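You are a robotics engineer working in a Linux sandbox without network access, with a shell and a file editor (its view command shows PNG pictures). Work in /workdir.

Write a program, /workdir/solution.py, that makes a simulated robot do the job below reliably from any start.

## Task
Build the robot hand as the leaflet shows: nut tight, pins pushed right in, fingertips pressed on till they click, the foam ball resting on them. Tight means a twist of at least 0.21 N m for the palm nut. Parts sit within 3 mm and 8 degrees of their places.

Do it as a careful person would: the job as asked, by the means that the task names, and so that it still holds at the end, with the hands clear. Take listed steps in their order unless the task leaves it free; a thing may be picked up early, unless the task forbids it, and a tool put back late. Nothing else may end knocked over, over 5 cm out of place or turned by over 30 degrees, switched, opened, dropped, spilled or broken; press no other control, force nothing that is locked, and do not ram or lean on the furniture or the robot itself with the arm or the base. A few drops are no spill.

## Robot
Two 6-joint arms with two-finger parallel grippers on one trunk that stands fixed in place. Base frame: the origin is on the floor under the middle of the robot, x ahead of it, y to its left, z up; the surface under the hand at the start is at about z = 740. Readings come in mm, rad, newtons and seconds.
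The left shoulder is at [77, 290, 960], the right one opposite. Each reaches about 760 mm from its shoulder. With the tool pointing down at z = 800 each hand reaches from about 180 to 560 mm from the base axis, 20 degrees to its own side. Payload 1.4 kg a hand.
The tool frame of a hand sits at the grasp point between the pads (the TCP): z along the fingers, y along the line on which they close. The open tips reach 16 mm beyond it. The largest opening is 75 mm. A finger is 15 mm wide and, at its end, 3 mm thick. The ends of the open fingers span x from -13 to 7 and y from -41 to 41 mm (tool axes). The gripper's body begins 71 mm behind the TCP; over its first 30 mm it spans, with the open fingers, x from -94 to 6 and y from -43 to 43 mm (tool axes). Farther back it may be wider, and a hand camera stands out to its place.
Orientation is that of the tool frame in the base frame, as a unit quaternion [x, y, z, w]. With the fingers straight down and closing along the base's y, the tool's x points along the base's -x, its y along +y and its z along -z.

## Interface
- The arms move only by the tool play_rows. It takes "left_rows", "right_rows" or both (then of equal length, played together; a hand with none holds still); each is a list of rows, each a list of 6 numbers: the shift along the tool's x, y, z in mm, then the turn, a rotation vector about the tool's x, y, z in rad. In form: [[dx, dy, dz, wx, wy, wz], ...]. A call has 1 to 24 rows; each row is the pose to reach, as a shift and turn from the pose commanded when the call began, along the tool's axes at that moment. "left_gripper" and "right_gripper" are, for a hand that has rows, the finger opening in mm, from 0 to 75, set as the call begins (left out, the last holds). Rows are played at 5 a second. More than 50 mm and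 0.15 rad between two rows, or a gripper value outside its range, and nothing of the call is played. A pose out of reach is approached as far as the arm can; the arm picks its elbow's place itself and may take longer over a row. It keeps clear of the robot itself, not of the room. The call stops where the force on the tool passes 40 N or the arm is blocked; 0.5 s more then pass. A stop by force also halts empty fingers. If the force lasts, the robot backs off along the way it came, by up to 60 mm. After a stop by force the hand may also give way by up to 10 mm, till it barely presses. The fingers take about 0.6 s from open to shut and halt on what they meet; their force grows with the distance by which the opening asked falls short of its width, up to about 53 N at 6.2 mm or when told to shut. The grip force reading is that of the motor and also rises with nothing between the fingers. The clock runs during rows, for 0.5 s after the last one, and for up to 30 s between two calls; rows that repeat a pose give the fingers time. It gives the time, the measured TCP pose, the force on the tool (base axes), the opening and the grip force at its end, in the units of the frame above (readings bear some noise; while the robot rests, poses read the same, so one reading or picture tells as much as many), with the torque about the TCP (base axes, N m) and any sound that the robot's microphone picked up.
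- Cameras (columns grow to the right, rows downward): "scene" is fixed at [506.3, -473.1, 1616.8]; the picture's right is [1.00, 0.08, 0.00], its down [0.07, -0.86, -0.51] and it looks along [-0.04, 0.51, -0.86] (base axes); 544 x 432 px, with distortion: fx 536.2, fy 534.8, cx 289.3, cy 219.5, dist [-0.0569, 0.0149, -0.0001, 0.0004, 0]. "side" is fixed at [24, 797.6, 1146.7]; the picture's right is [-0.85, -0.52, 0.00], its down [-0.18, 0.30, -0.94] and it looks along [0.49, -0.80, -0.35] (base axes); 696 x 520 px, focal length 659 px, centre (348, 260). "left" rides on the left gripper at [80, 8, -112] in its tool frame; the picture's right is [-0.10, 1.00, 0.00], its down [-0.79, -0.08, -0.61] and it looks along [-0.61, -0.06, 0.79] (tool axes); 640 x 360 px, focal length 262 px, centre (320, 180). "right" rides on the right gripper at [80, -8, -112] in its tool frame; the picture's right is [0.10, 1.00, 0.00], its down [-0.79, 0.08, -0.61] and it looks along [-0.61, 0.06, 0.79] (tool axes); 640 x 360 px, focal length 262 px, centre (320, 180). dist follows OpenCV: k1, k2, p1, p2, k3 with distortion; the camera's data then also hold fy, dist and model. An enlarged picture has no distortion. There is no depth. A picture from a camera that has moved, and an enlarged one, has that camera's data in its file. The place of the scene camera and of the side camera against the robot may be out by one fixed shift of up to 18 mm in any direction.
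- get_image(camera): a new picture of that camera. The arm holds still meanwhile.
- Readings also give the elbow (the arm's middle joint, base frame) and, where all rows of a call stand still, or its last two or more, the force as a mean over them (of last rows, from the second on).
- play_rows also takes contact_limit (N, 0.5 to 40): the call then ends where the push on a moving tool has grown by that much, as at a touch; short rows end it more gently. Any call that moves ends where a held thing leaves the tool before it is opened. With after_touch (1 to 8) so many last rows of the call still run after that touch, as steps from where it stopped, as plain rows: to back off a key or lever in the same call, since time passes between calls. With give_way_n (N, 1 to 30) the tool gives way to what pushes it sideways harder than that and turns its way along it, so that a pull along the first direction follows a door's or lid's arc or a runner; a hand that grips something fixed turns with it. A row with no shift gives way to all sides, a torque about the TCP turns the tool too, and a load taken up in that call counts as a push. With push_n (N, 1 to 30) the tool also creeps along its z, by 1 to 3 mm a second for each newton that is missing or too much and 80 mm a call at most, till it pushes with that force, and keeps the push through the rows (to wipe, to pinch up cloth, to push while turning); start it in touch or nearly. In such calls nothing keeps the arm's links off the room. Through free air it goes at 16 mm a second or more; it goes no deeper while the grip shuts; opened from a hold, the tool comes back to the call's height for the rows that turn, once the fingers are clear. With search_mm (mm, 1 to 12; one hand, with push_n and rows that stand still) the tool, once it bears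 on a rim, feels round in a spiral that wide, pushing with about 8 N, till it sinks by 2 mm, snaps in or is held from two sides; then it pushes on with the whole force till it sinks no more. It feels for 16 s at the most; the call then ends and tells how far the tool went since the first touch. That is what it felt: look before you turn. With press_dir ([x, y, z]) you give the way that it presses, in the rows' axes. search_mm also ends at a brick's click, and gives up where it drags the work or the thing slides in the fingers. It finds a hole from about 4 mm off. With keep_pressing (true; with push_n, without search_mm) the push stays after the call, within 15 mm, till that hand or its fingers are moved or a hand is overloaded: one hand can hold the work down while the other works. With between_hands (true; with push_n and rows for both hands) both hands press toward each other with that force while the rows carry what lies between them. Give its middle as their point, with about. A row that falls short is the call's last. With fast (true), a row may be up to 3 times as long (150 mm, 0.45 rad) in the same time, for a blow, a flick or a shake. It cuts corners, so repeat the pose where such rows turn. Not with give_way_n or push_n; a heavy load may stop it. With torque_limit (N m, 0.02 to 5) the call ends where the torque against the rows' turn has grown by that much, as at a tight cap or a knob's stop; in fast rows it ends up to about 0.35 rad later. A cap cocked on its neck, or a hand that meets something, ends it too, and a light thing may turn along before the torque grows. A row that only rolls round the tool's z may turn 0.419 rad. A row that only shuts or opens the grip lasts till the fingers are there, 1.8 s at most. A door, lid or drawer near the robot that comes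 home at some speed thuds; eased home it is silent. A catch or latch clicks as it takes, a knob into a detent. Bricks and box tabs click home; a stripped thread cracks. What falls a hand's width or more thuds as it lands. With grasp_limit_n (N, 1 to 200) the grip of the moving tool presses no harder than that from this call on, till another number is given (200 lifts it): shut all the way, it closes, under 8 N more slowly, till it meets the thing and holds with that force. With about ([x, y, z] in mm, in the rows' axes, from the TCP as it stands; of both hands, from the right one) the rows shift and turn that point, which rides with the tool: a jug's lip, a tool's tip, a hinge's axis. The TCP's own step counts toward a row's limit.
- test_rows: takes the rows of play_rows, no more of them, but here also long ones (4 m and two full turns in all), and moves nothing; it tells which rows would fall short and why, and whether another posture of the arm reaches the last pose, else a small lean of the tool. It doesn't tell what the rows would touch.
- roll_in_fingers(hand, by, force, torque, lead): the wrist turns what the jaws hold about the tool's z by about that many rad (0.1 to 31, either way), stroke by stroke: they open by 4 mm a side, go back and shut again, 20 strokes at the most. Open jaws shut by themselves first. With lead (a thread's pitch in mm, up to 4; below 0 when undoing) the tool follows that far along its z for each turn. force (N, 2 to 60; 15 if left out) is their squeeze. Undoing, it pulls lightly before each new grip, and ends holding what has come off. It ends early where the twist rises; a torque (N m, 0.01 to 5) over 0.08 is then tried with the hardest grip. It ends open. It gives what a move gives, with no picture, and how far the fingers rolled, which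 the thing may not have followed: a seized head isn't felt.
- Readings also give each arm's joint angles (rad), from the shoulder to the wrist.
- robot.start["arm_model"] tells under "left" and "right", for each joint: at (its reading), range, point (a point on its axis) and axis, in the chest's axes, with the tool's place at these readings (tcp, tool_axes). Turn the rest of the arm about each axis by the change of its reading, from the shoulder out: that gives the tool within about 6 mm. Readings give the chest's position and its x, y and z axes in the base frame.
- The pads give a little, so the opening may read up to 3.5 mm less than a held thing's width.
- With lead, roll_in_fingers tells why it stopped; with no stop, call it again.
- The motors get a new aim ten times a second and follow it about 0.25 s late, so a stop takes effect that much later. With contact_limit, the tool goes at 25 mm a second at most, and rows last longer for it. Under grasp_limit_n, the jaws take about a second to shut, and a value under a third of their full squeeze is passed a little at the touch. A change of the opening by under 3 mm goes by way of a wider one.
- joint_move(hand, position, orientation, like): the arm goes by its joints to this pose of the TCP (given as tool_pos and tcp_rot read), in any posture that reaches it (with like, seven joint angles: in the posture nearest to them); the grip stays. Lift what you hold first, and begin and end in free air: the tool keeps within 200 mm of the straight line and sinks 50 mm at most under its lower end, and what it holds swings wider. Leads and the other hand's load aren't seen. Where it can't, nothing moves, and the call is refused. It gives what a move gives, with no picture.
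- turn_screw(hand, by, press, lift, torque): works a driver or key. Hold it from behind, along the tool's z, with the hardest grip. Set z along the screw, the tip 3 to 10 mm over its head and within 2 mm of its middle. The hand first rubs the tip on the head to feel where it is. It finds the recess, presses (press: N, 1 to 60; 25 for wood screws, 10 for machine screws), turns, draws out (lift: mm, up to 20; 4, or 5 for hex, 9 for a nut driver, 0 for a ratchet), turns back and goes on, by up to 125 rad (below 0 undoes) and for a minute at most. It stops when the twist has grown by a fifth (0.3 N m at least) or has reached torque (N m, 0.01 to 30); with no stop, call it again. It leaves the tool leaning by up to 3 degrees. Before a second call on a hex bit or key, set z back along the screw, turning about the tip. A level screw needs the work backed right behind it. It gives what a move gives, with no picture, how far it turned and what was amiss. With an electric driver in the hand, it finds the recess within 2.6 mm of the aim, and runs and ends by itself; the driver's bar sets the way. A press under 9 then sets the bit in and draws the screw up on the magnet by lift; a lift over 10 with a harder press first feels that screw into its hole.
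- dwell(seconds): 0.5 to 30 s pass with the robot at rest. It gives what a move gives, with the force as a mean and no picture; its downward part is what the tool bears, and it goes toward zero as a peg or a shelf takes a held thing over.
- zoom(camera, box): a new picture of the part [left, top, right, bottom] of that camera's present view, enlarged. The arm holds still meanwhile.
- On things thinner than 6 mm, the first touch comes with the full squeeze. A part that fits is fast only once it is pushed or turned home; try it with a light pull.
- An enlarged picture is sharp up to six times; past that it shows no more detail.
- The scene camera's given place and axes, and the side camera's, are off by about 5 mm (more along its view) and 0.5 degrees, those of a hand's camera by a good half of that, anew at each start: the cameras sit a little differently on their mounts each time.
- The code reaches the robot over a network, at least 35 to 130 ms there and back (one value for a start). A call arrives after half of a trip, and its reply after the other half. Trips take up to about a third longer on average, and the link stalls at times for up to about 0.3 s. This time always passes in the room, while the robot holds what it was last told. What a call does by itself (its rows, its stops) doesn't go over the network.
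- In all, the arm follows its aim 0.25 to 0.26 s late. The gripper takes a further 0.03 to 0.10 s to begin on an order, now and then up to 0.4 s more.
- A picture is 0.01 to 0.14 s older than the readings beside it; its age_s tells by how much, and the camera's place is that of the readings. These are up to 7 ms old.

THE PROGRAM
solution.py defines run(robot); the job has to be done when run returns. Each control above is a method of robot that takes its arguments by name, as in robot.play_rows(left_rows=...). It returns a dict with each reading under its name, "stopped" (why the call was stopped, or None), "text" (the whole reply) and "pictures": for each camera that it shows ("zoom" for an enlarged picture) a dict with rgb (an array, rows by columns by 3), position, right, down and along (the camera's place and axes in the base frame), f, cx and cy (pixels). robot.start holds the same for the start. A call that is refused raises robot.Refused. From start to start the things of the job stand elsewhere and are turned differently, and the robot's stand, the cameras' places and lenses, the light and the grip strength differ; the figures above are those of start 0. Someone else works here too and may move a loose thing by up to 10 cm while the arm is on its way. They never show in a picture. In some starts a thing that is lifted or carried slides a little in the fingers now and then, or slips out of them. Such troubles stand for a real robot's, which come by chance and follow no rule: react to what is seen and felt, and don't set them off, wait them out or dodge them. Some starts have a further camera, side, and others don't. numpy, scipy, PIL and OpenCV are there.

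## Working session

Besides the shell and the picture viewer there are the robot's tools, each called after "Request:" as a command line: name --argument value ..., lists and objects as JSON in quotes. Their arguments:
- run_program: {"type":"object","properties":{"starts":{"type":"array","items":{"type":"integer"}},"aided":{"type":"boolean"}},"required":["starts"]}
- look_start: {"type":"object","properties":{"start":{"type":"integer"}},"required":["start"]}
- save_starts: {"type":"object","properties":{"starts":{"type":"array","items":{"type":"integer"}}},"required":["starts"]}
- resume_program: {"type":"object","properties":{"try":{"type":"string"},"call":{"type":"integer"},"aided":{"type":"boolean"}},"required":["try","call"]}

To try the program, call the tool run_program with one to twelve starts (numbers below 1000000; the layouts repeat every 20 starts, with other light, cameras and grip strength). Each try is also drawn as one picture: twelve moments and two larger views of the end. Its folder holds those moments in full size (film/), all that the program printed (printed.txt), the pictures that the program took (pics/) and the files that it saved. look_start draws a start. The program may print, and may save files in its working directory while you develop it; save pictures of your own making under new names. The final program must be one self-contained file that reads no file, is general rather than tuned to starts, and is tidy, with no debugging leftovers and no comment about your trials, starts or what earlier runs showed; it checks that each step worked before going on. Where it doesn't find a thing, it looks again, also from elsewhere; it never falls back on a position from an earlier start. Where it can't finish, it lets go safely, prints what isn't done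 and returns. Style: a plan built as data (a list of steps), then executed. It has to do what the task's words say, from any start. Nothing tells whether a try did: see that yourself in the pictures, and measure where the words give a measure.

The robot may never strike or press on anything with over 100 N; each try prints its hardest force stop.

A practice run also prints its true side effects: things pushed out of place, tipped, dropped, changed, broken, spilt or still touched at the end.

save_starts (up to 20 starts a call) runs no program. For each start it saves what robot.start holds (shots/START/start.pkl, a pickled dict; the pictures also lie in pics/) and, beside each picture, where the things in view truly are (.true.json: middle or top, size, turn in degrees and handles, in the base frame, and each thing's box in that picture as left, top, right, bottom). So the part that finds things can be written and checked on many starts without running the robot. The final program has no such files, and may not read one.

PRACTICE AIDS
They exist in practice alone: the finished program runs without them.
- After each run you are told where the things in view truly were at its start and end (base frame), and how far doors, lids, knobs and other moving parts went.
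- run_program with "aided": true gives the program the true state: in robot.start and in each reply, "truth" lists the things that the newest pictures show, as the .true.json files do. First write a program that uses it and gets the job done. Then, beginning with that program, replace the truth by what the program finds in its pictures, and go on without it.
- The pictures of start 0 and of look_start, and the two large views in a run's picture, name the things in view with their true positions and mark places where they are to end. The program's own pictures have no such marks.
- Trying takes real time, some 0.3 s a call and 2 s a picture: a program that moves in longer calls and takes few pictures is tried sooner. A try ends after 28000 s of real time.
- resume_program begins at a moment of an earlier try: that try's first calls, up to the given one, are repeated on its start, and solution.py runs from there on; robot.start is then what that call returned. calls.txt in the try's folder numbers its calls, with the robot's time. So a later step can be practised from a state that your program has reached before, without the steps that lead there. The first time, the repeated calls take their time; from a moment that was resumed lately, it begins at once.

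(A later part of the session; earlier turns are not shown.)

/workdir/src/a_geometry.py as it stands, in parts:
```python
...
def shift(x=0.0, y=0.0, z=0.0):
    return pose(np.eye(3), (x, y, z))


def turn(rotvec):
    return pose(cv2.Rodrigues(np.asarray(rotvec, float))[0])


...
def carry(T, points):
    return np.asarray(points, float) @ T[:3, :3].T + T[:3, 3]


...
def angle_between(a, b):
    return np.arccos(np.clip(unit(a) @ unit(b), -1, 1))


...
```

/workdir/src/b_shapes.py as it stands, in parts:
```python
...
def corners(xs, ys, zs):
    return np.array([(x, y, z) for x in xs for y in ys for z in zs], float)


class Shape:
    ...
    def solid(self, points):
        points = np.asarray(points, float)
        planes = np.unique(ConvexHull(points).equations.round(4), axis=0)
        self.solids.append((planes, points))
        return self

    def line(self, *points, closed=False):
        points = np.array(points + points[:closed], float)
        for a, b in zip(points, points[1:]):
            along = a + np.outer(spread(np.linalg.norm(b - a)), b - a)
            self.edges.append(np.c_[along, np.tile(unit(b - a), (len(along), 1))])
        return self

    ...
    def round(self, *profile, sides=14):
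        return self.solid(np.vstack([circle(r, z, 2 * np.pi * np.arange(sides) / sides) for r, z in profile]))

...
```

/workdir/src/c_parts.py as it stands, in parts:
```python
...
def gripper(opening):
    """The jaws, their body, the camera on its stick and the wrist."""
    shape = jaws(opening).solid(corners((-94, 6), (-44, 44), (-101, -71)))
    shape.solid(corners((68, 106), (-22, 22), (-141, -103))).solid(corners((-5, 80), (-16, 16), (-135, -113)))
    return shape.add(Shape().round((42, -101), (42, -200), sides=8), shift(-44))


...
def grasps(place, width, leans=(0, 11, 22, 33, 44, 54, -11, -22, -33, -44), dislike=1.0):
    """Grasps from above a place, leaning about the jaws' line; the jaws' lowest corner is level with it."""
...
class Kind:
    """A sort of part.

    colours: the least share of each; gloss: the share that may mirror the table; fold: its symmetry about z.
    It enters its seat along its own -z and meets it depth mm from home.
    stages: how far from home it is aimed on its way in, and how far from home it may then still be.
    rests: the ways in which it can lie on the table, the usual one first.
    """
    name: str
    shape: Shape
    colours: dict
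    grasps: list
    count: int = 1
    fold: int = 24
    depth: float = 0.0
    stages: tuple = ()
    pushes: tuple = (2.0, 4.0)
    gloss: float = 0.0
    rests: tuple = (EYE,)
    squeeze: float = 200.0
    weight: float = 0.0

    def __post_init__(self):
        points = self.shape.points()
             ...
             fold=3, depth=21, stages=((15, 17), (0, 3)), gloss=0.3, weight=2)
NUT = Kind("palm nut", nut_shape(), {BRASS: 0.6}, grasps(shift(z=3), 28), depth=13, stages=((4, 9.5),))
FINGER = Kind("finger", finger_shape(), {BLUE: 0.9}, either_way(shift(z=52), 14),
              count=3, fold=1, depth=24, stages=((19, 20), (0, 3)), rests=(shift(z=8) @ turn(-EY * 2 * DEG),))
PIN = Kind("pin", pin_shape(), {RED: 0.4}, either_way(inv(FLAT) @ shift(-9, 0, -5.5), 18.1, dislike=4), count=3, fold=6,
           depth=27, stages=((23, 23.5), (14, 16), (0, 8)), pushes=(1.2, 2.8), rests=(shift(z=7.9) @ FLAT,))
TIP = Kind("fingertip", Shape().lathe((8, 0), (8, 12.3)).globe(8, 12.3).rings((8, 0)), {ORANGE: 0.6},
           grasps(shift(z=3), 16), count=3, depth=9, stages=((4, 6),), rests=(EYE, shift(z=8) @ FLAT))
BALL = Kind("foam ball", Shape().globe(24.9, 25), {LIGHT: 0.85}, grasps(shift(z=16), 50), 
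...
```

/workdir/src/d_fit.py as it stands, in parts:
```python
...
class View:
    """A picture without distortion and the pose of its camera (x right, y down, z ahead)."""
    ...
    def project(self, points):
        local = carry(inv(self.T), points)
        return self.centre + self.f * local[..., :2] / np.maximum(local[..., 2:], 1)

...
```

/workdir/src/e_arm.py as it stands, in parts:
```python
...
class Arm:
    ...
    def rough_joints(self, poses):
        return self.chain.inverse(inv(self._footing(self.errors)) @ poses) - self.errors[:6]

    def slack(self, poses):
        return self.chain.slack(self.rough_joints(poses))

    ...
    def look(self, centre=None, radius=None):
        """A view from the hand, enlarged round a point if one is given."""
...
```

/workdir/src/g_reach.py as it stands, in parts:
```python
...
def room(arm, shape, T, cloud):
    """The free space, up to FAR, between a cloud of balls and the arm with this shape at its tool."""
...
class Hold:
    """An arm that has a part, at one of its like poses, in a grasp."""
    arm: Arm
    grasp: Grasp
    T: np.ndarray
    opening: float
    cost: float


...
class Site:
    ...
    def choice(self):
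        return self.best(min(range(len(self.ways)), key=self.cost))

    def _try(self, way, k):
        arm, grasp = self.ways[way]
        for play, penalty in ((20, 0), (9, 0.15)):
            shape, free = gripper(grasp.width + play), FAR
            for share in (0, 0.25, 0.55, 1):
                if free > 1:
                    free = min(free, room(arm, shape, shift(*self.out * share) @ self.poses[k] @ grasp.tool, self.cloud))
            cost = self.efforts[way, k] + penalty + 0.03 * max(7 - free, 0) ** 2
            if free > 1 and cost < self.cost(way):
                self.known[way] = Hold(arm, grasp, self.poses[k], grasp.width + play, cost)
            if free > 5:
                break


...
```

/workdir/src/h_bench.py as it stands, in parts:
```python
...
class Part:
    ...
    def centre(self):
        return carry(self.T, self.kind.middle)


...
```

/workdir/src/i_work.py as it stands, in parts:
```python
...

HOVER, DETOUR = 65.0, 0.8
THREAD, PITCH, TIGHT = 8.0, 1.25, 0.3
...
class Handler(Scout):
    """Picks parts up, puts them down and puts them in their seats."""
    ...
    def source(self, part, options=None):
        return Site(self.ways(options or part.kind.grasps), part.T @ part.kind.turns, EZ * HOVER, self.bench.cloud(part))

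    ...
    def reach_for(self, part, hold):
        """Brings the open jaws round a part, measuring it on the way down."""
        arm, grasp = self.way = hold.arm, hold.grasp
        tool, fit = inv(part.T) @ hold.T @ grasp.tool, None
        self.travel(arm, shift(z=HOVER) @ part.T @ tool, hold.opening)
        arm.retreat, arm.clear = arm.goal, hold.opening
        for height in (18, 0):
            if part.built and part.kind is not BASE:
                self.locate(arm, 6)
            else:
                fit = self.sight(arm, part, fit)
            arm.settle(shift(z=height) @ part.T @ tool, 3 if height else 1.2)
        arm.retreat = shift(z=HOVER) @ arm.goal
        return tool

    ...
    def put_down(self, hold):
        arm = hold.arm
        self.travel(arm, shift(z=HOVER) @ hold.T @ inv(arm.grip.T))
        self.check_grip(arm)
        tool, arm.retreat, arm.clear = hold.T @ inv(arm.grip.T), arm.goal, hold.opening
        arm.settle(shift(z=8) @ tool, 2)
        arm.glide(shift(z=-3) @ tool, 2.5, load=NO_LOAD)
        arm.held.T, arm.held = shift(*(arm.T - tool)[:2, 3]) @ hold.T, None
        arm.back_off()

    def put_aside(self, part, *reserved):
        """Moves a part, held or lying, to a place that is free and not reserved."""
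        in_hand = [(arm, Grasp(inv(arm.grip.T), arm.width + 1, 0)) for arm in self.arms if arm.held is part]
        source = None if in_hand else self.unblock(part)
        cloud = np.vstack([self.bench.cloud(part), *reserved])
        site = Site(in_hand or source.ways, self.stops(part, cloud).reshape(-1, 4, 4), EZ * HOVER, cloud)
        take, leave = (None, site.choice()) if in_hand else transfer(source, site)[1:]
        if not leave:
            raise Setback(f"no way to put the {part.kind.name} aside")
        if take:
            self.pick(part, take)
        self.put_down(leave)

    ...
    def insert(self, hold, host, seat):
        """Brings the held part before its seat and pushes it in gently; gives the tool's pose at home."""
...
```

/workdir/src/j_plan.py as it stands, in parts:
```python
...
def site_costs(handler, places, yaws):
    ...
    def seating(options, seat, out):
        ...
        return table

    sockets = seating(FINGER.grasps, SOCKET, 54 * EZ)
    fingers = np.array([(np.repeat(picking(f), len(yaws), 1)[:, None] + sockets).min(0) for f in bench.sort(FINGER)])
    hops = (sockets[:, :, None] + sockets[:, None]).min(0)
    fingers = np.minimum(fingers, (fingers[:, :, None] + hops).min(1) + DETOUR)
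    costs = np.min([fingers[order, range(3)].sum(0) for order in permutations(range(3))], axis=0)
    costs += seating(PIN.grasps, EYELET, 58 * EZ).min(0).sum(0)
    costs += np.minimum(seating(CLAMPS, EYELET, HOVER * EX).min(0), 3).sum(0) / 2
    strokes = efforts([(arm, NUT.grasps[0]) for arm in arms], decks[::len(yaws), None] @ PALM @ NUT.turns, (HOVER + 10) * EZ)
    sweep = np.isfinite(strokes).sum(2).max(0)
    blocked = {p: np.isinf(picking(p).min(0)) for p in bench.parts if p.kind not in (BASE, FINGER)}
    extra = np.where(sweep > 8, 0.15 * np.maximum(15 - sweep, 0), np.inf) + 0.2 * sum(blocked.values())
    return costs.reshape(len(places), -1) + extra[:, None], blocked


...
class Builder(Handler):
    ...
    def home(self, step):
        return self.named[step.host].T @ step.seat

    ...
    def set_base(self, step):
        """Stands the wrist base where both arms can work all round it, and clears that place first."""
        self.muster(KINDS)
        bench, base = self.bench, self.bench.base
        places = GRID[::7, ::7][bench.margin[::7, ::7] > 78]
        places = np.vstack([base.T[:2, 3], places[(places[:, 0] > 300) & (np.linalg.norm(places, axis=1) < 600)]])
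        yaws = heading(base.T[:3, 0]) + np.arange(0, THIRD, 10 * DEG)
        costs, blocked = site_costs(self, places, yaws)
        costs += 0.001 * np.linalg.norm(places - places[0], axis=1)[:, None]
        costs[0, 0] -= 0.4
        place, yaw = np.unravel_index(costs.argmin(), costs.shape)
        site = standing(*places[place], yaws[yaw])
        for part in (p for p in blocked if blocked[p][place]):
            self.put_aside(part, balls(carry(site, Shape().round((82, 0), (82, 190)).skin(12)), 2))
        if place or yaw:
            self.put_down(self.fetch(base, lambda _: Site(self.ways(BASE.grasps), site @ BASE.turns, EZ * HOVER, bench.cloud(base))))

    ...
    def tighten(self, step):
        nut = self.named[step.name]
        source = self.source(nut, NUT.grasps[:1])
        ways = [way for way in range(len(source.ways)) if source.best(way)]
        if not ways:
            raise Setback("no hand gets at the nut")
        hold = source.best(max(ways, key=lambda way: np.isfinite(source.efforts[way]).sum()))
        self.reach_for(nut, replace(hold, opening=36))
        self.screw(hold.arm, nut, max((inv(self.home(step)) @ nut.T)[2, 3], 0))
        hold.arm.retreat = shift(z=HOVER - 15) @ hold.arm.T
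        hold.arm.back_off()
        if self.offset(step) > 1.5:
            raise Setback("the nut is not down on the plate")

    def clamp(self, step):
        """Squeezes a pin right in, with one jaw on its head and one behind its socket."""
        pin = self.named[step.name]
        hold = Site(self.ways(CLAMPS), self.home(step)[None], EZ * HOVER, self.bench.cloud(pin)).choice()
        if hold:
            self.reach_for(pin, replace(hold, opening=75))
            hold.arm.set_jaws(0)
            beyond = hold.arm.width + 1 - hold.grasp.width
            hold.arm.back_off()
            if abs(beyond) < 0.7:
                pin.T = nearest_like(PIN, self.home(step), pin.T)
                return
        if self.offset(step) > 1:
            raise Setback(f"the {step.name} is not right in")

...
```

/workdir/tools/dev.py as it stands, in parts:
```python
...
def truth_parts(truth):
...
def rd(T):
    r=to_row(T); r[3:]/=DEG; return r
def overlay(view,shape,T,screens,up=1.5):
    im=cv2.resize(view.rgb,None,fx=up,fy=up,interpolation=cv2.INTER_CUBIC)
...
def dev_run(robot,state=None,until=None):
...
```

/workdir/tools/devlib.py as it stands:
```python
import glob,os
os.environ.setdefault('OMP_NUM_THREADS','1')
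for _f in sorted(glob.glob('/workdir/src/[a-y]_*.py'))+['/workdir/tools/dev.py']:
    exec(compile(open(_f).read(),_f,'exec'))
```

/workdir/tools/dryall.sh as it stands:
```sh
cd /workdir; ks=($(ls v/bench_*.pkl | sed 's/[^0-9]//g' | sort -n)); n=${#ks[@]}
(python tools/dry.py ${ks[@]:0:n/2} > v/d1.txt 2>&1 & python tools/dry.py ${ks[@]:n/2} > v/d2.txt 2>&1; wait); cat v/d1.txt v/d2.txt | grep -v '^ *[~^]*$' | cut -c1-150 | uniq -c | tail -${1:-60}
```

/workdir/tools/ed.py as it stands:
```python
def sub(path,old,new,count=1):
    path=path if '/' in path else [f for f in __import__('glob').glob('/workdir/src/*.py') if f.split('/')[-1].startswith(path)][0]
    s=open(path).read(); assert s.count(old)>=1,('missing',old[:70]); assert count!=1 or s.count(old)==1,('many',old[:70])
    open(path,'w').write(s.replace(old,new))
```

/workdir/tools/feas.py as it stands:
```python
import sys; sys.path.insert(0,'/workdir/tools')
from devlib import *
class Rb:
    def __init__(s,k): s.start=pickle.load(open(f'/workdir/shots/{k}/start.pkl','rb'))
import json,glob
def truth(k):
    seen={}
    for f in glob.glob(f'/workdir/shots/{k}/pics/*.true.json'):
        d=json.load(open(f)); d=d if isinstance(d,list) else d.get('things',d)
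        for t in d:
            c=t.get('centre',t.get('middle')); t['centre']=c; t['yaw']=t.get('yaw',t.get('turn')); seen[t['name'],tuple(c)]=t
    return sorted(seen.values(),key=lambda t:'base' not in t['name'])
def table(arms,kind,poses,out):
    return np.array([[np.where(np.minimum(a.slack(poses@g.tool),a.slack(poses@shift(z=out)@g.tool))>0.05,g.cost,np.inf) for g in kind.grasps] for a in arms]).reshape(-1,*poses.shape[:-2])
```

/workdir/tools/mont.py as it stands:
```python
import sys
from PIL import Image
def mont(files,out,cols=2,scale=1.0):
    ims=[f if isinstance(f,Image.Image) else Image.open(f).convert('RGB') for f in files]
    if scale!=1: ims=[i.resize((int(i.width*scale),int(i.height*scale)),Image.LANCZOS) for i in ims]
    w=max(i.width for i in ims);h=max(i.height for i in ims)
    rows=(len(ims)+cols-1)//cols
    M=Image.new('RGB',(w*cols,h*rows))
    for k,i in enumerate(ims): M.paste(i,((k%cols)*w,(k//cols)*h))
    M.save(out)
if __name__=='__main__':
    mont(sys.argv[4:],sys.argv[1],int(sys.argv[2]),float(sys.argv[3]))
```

View /workdir/v/a.png

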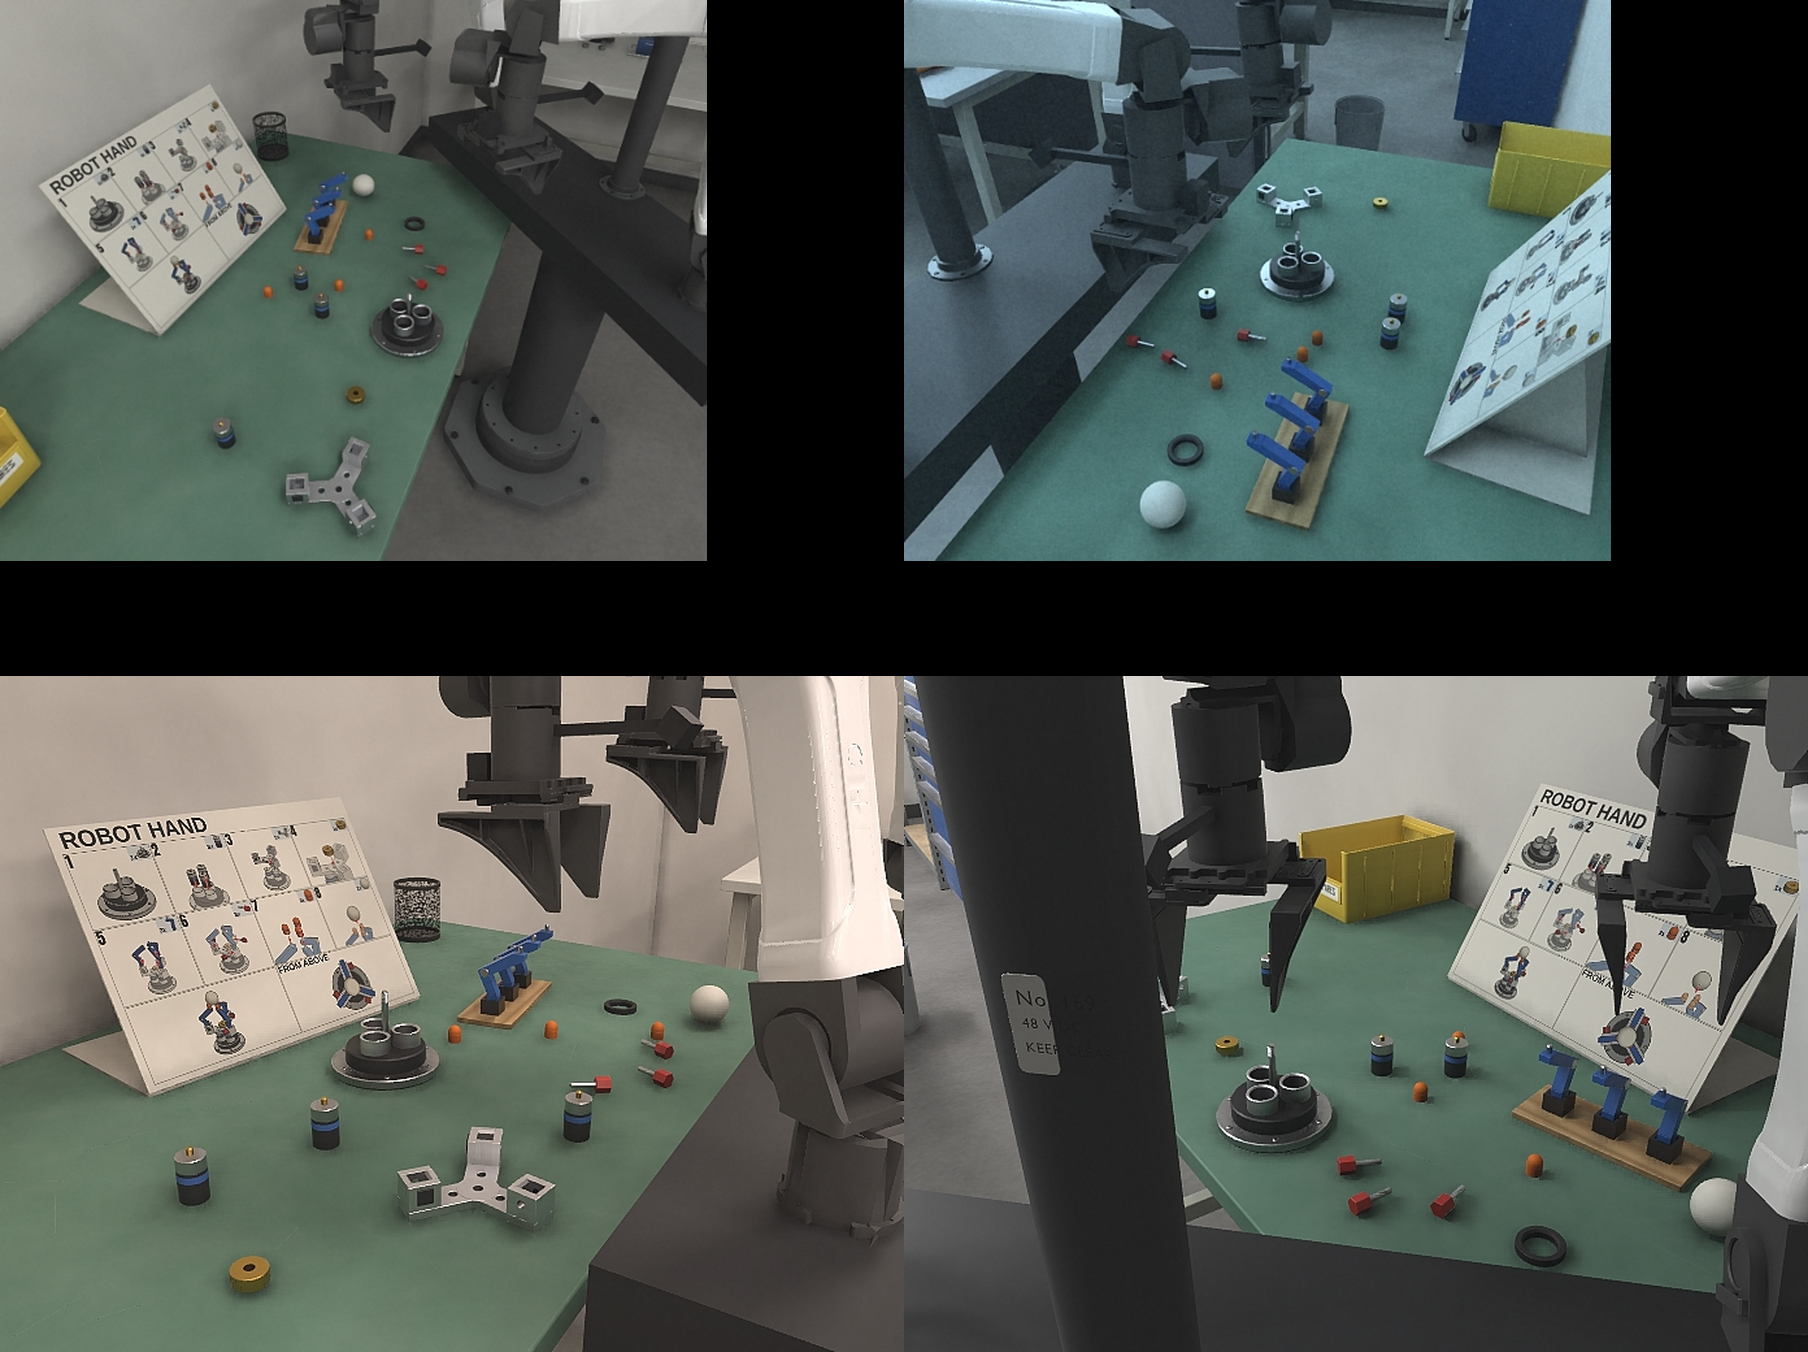

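```bash
cd /workdir && grep -n HOVER src/*.py | cut -c1-170; python - <<'EOF'
import sys; sys.path.insert(0,'tools')
from ed import sub
sub('c_','''    shape.solid(corners((68, 106), (-22, 22), (-141, -103))).solid(corners((-5, 80), (-16, 16), (-135, -113)))
''','''    shape.solid(carry(shift(80, 0, -112) @ turn(-EY * 38 * DEG), corners((-14, 14), (-22, 22), (-28, 0))))
    shape.solid(corners((-5, 85), (-14, 14), (-131, -116)))
''')
sub('c_','''    stages: how far''','''    hover: how far over it the open jaws stop to look.
    stages: how far''')
sub('c_','''    depth: float = 0.0
''','''    hover: float = 60.0
    depth: float = 0.0
''')
sub('c_','grasps(shift(z=3), 28), depth=13','grasps(shift(z=3), 28), hover=45, depth=13')
sub('c_','depth=27, stages','hover=40, depth=27, stages')
sub('c_','count=3, depth=9, stages','count=3, hover=45, depth=9, stages')
sub('c_','count=3, fold=1, depth=24','count=3, fold=1, hover=65, depth=24')
sub('i_','part.T @ part.kind.turns, EZ * HOVER,','part.T @ part.kind.turns, EZ * part.kind.hover,')
sub('i_','shift(z=HOVER) @ part.T @ tool','shift(z=hold.hover) @ part.T @ tool')
sub('i_','shift(z=HOVER) @ arm.goal','shift(z=hold.hover) @ arm.goal')
sub('i_','shift(z=HOVER) @ hold.T','shift(z=hold.hover) @ hold.T')
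sub('i_','.reshape(-1, 4, 4), EZ * HOVER, cloud)','.reshape(-1, 4, 4), EZ * part.kind.hover, cloud)')
sub('g_','''    opening: float
''','''    opening: float
    hover: float
''')
sub('g_','grasp.width + play, cost)','grasp.width + play, self.out[2], cost)')
sub('i_','HOVER, DETOUR = 65.0, 0.8','DETOUR = 0.8')
sub('j_','seating(CLAMPS, EYELET, HOVER * EX)','seating(CLAMPS, EYELET, FINGER.hover * EX)')
sub('j_','(HOVER + 10) * EZ','(NUT.hover + 20) * EZ')
sub('j_','site @ BASE.turns, EZ * HOVER','site @ BASE.turns, EZ * BASE.hover')
sub('j_','shift(z=HOVER - 15) @ hold.arm.T','shift(z=hold.hover) @ hold.arm.T')
sub('j_','self.home(step)[None], EZ * HOVER','self.home(step)[None], EZ * FINGER.hover')
sub('/workdir/tools/dev.py','''            return r
        return call''','''            if r.get('clock',0)>LIMIT[0]: print('TIME LIMIT'); raise Enough
            return r
        return call
LIMIT=[2000]''')
EOF
python - <<'EOF'
import sys; sys.path.insert(0,'/workdir/tools')
from model_fit import *
for k in (1,8,19):
    r=Rb(k); w=Handler(r); w.bench.parts=truth_parts(truth(k)); w.bench.parts[0].built=True
    out=[]
    for p in w.bench.parts:
        h=w.source(p).choice(); d=min(np.linalg.norm(a.chain.foot-p.centre[:2]) for a in w.arms)
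        if h is None or h.cost>0.35: out.append(f'{p.kind.name} {p.centre[:2].round()} d={d:.0f} '+('NONE' if h is None else f'{h.cost:.2f} lean {angle_between((h.T@h.grasp.tool)[:3,2],-EZ)/DEG:.0f}'))
    print(k,'; '.join(out))
p=[p for p in w.bench.parts if p.centre[0]<220][0]; s=w.source(p)
for (a,g),e in zip(s.ways,s.efforts):
    T=p.T@g.tool; q=a.rough_joints(T)
    if a.slack(T)>-.15: print(a.side,(T[:3,2]*10).round(),(T[:3,0]*10).round(),q.round(2).tolist(),a.slack(T).round(2),a.slack(shift(z=40)@T).round(2),round(room(a,gripper(27),T,s.cloud)),round(room(a,gripper(27),shift(z=40)@T,s.cloud)))
ims=[]
for k in (0,1,19):
    r=Rb(k); w=Handler(r); v=View(r.start['pictures']['side' if k==0 else 'scene']); im=v.rgb.copy()
    for x,z in((140,904),(140,790)):
        a=v.project(np.array([[x,-380,z],[x,380,z]])); cv2.line(im,tuple(a[0].astype(int).tolist()),tuple(a[1].astype(int).tolist()),(255,0,0),1)
    for a in w.arms:
        for _,pts in gripper(75).solids[6:]: cv2.polylines(im,[cv2.convexHull(np.int32(v.project(carry(a.T,pts))))],True,(0,255,0),1)
    ims.append(Image.fromarray(im))
mont(ims,'/workdir/v/a.png',3)
EOF
```

```text
src/i_work.py:162:HOVER, DETOUR = 65.0, 0.8
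src/i_work.py:185:        return Site(self.ways(options or part.kind.grasps), part.T @ part.kind.turns, EZ * HOVER, self.bench.cloud(part))
src/i_work.py:210:        self.travel(arm, shift(z=HOVER) @ part.T @ tool, hold.opening)
src/i_work.py:218:        arm.retreat = shift(z=HOVER) @ arm.goal
src/i_work.py:243:        self.travel(arm, shift(z=HOVER) @ hold.T @ inv(arm.grip.T))
src/i_work.py:256:        site = Site(in_hand or source.ways, self.stops(part, cloud).reshape(-1, 4, 4), EZ * HOVER, cloud)
src/j_plan.py:47:    costs += np.minimum(seating(CLAMPS, EYELET, HOVER * EX).min(0), 3).sum(0) / 2
src/j_plan.py:48:    strokes = efforts([(arm, NUT.grasps[0]) for arm in arms], decks[::len(yaws), None] @ PALM @ NUT.turns, (HOVER + 10) * EZ)
src/j_plan.py:113:            self.put_down(self.fetch(base, lambda _: Site(self.ways(BASE.grasps), site @ BASE.turns, EZ * HOVER, bench.cloud(base))))
src/j_plan.py:177:        hold.arm.retreat = shift(z=HOVER - 15) @ hold.arm.T
src/j_plan.py:185:        hold = Site(self.ways(CLAMPS), self.home(step)[None], EZ * HOVER, self.bench.cloud(pin)).choice()
1 motor [797. 188.] d=746 NONE
8 
19 
left [  0.  -0. -10.] [-10.  -0.   0.] [0.96, 0.52, 2.15, 0.47, 1.57, 1.0] 0.42 0.46 -38 -7
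left [  2.   0. -10.] [-10.  -0.  -2.] [1.06, 0.44, 2.26, 0.35, 1.74, 1.09] 0.32 0.36 -31 -8
left [ 4.  0. -9.] [-9. -0. -4.] [1.17, 0.4, 2.34, 0.26, 1.93, 1.18] 0.23 0.28 -25 -37
left [ 5.  0. -8.] [-8. -0. -5.] [1.28, 0.39, 2.4, 0.19, 2.13, 1.27] 0.18 0.22 -37 -26
left [ 7.  0. -7.] [-7. -0. -7.] [1.4, 0.44, 2.42, 0.15, 2.33, 1.38] 0.15 0.18 -49 -25
left [ 8.  0. -6.] [-6. -0. -8.] [1.49, 0.52, 2.41, 0.16, 2.51, 1.5] 0.16 0.18 -62 -39
left [ -2.  -0. -10.] [-10.  -0.   2.] [0.88, 0.63, 2.03, 0.61, 1.42, 0.91] 0.55 0.58 -13 4
left [-4. -0. -9.] [-9. -0.  4.] [0.81, 0.75, 1.88, 0.77, 1.29, 0.81] 0.69 0.65 10 25
left [-5. -0. -8.] [-8. -0.  5.] [0.76, 0.9, 1.72, 0.95, 1.17, 0.71] 0.59 0.48 -1 30
left [-7. -0. -7.] [-7. -0.  7.] [0.72, 1.07, 1.54, 1.15, 1.07, 0.6] 0.39 0.3 -11 26
left [  0.  -0. -10.] [10.  0.  0.] [1.23, 0.42, 2.33, 0.39, 1.57, -1.87] 0.19 0.19 -35 -36
left [ -2.  -0. -10.] [10.  0. -2.] [1.12, 0.45, 2.24, 0.53, 1.4, -1.99] 0.07 0.07 -17 -23
left [-4. -0. -9.] [ 9.  0. -4.] [1.02, 0.52, 2.13, 0.69, 1.24, -2.12] -0.06 -0.06 0 -1
left [  2.   0. -10.] [10.  0.  2.] [1.35, 0.44, 2.38, 0.29, 1.76, -1.76] 0.2 0.23 -52 -40
left [ 4.  0. -9.] [9. 0. 4.] [1.46, 0.49, 2.4, 0.22, 1.95, -1.65] 0.17 0.2 -57 -34
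left [ 5.  0. -8.] [8. 0. 5.] [1.56, 0.59, 2.39, 0.18, 2.15, -1.55] 0.19 0.19 -61 -44
left [ 7.  0. -7.] [7. 0. 7.] [1.64, 0.72, 2.34, 0.18, 2.33, -1.43] 0.23 0.22 -61 -62
right [  0.  -0. -10.] [-10.  -0.   0.] [1.08, 0.71, 1.8, 0.63, 1.57, 1.05] 0.78 0.78 -38 -7
right [  2.   0. -10.] [-10.  -0.  -2.] [1.17, 0.63, 1.91, 0.51, 1.74, 1.12] 0.66 0.7 -31 -8
right [ 4.  0. -9.] [-9. -0. -4.] [1.25, 0.59, 2.0, 0.41, 1.93, 1.19] 0.57 0.61 -25 -37
right [ 5.  0. -8.] [-8. -0. -5.] [1.34, 0.58, 2.07, 0.33, 2.13, 1.26] 0.51 0.54 -37 -26
right [ 7.  0. -7.] [-7. -0. -7.] [1.43, 0.6, 2.1, 0.27, 2.32, 1.34] 0.47 0.5 -49 -25
right [ 8.  0. -6.] [-6. -0. -8.] [1.51, 0.66, 2.11, 0.24, 2.51, 1.41] 0.46 0.48 -62 -39
right [ -2.  -0. -10.] [-10.  -0.   2.] [1.01, 0.81, 1.66, 0.78, 1.41, 0.97] 0.76 0.64 -13 4
right [-4. -0. -9.] [-9. -0.  4.] [0.96, 0.94, 1.5, 0.94, 1.27, 0.88] 0.59 0.49 10 25
right [-5. -0. -8.] [-8. -0.  5.] [0.91, 1.09, 1.3, 1.14, 1.14, 0.79] 0.4 0.31 -1 30
right [-7. -0. -7.] [-7. -0.  7.] [0.87, 1.28, 1.06, 1.37, 1.03, 0.67] 0.16 0.09 -11 26
right [  0.  -0. -10.] [10.  0.  0.] [1.31, 0.61, 1.98, 0.54, 1.57, -1.87] 0.19 0.19 -35 -36
right [ -2.  -0. -10.] [10.  0. -2.] [1.21, 0.64, 1.89, 0.68, 1.39, -1.97] 0.09 0.09 -17 -23
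right [-4. -0. -9.] [ 9.  0. -4.] [1.13, 0.71, 1.77, 0.84, 1.23, -2.08] -0.02 -0.02 0 -1
right [-5. -0. -8.] [ 8.  0. -5.] [1.05, 0.82, 1.62, 1.03, 1.09, -2.2] -0.15 -0.15 13 21
right [  2.   0. -10.] [10.  0.  2.] [1.4, 0.61, 2.04, 0.44, 1.76, -1.78] 0.28 0.28 -52 -40
right [ 4.  0. -9.] [9. 0. 4.] [1.48, 0.65, 2.08, 0.36, 1.95, -1.7] 0.36 0.36 -57 -34
right [ 5.  0. -8.] [8. 0. 5.] [1.56, 0.72, 2.08, 0.31, 2.15, -1.63] 0.43 0.43 -61 -44
right [ 7.  0. -7.] [7. 0. 7.] [1.62, 0.82, 2.05, 0.29, 2.34, -1.55] 0.51 0.51 -61 -62
```

View /workdir/v/a.png

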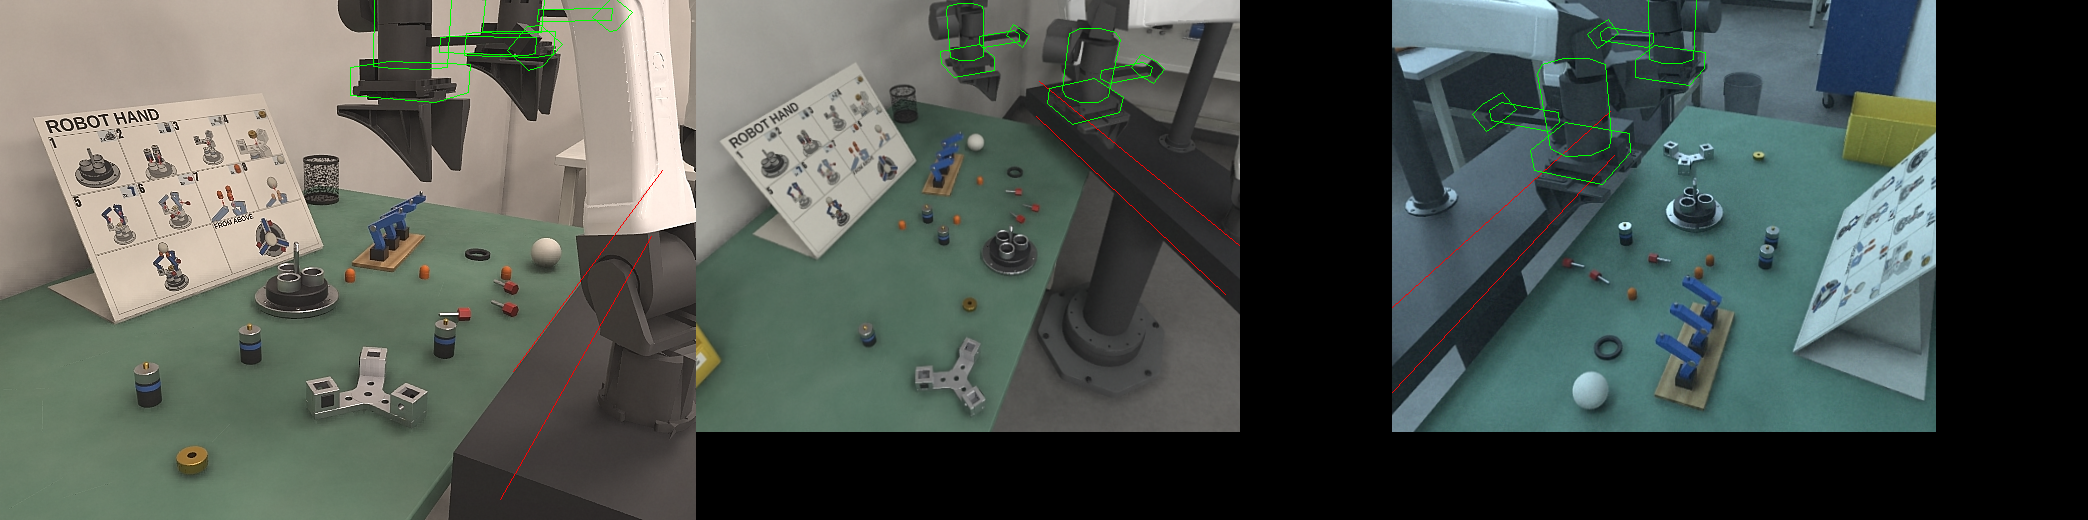

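```bash
cd /workdir && bash tools/dryall.sh; cat > solution.py <<'EOF'
import sys; sys.path.insert(0,'/workdir/tools')
from devlib import *
def run(robot): dev_run(robot)
EOF
free -m
```

```text
      1 0 left 0 calls 404 looks 138 t 729 cpu 38
      1 stand the wrist base within reach: no way to put the motor aside
      1 1 left 23 calls 0 looks 0 t 0 cpu 3
      1     put_aside < set_base < work
      1 2 left 0 calls 404 looks 140 t 744 cpu 46
      1 3 left 0 calls 403 looks 140 t 740 cpu 42
      1    lag (np.float64(71.32485576602626), np.float64(0.23041335812443042))
      1    lag (np.float64(71.57667118807176), np.float64(0.22571204930732777))
      1 5 left 0 calls 385 looks 135 t 678 cpu 28
      1 6 left 0 calls 390 looks 135 t 706 cpu 48
      1 put the second finger on the palm plate: no grasp takes the finger to its place
      1 7 left 13 calls 156 looks 57 t 267 cpu 17
      1     fetch < mount < mount_finger < work
      1 8 left 0 calls 430 looks 144 t 763 cpu 41
      1 10 left 0 calls 408 looks 143 t 727 cpu 49
      1 11 left 0 calls 367 looks 132 t 632 cpu 31
               total        used        free      shared  buff/cache   available
Mem:            3984         333        3347          13         532        3651
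Swap:              0           0           0
```

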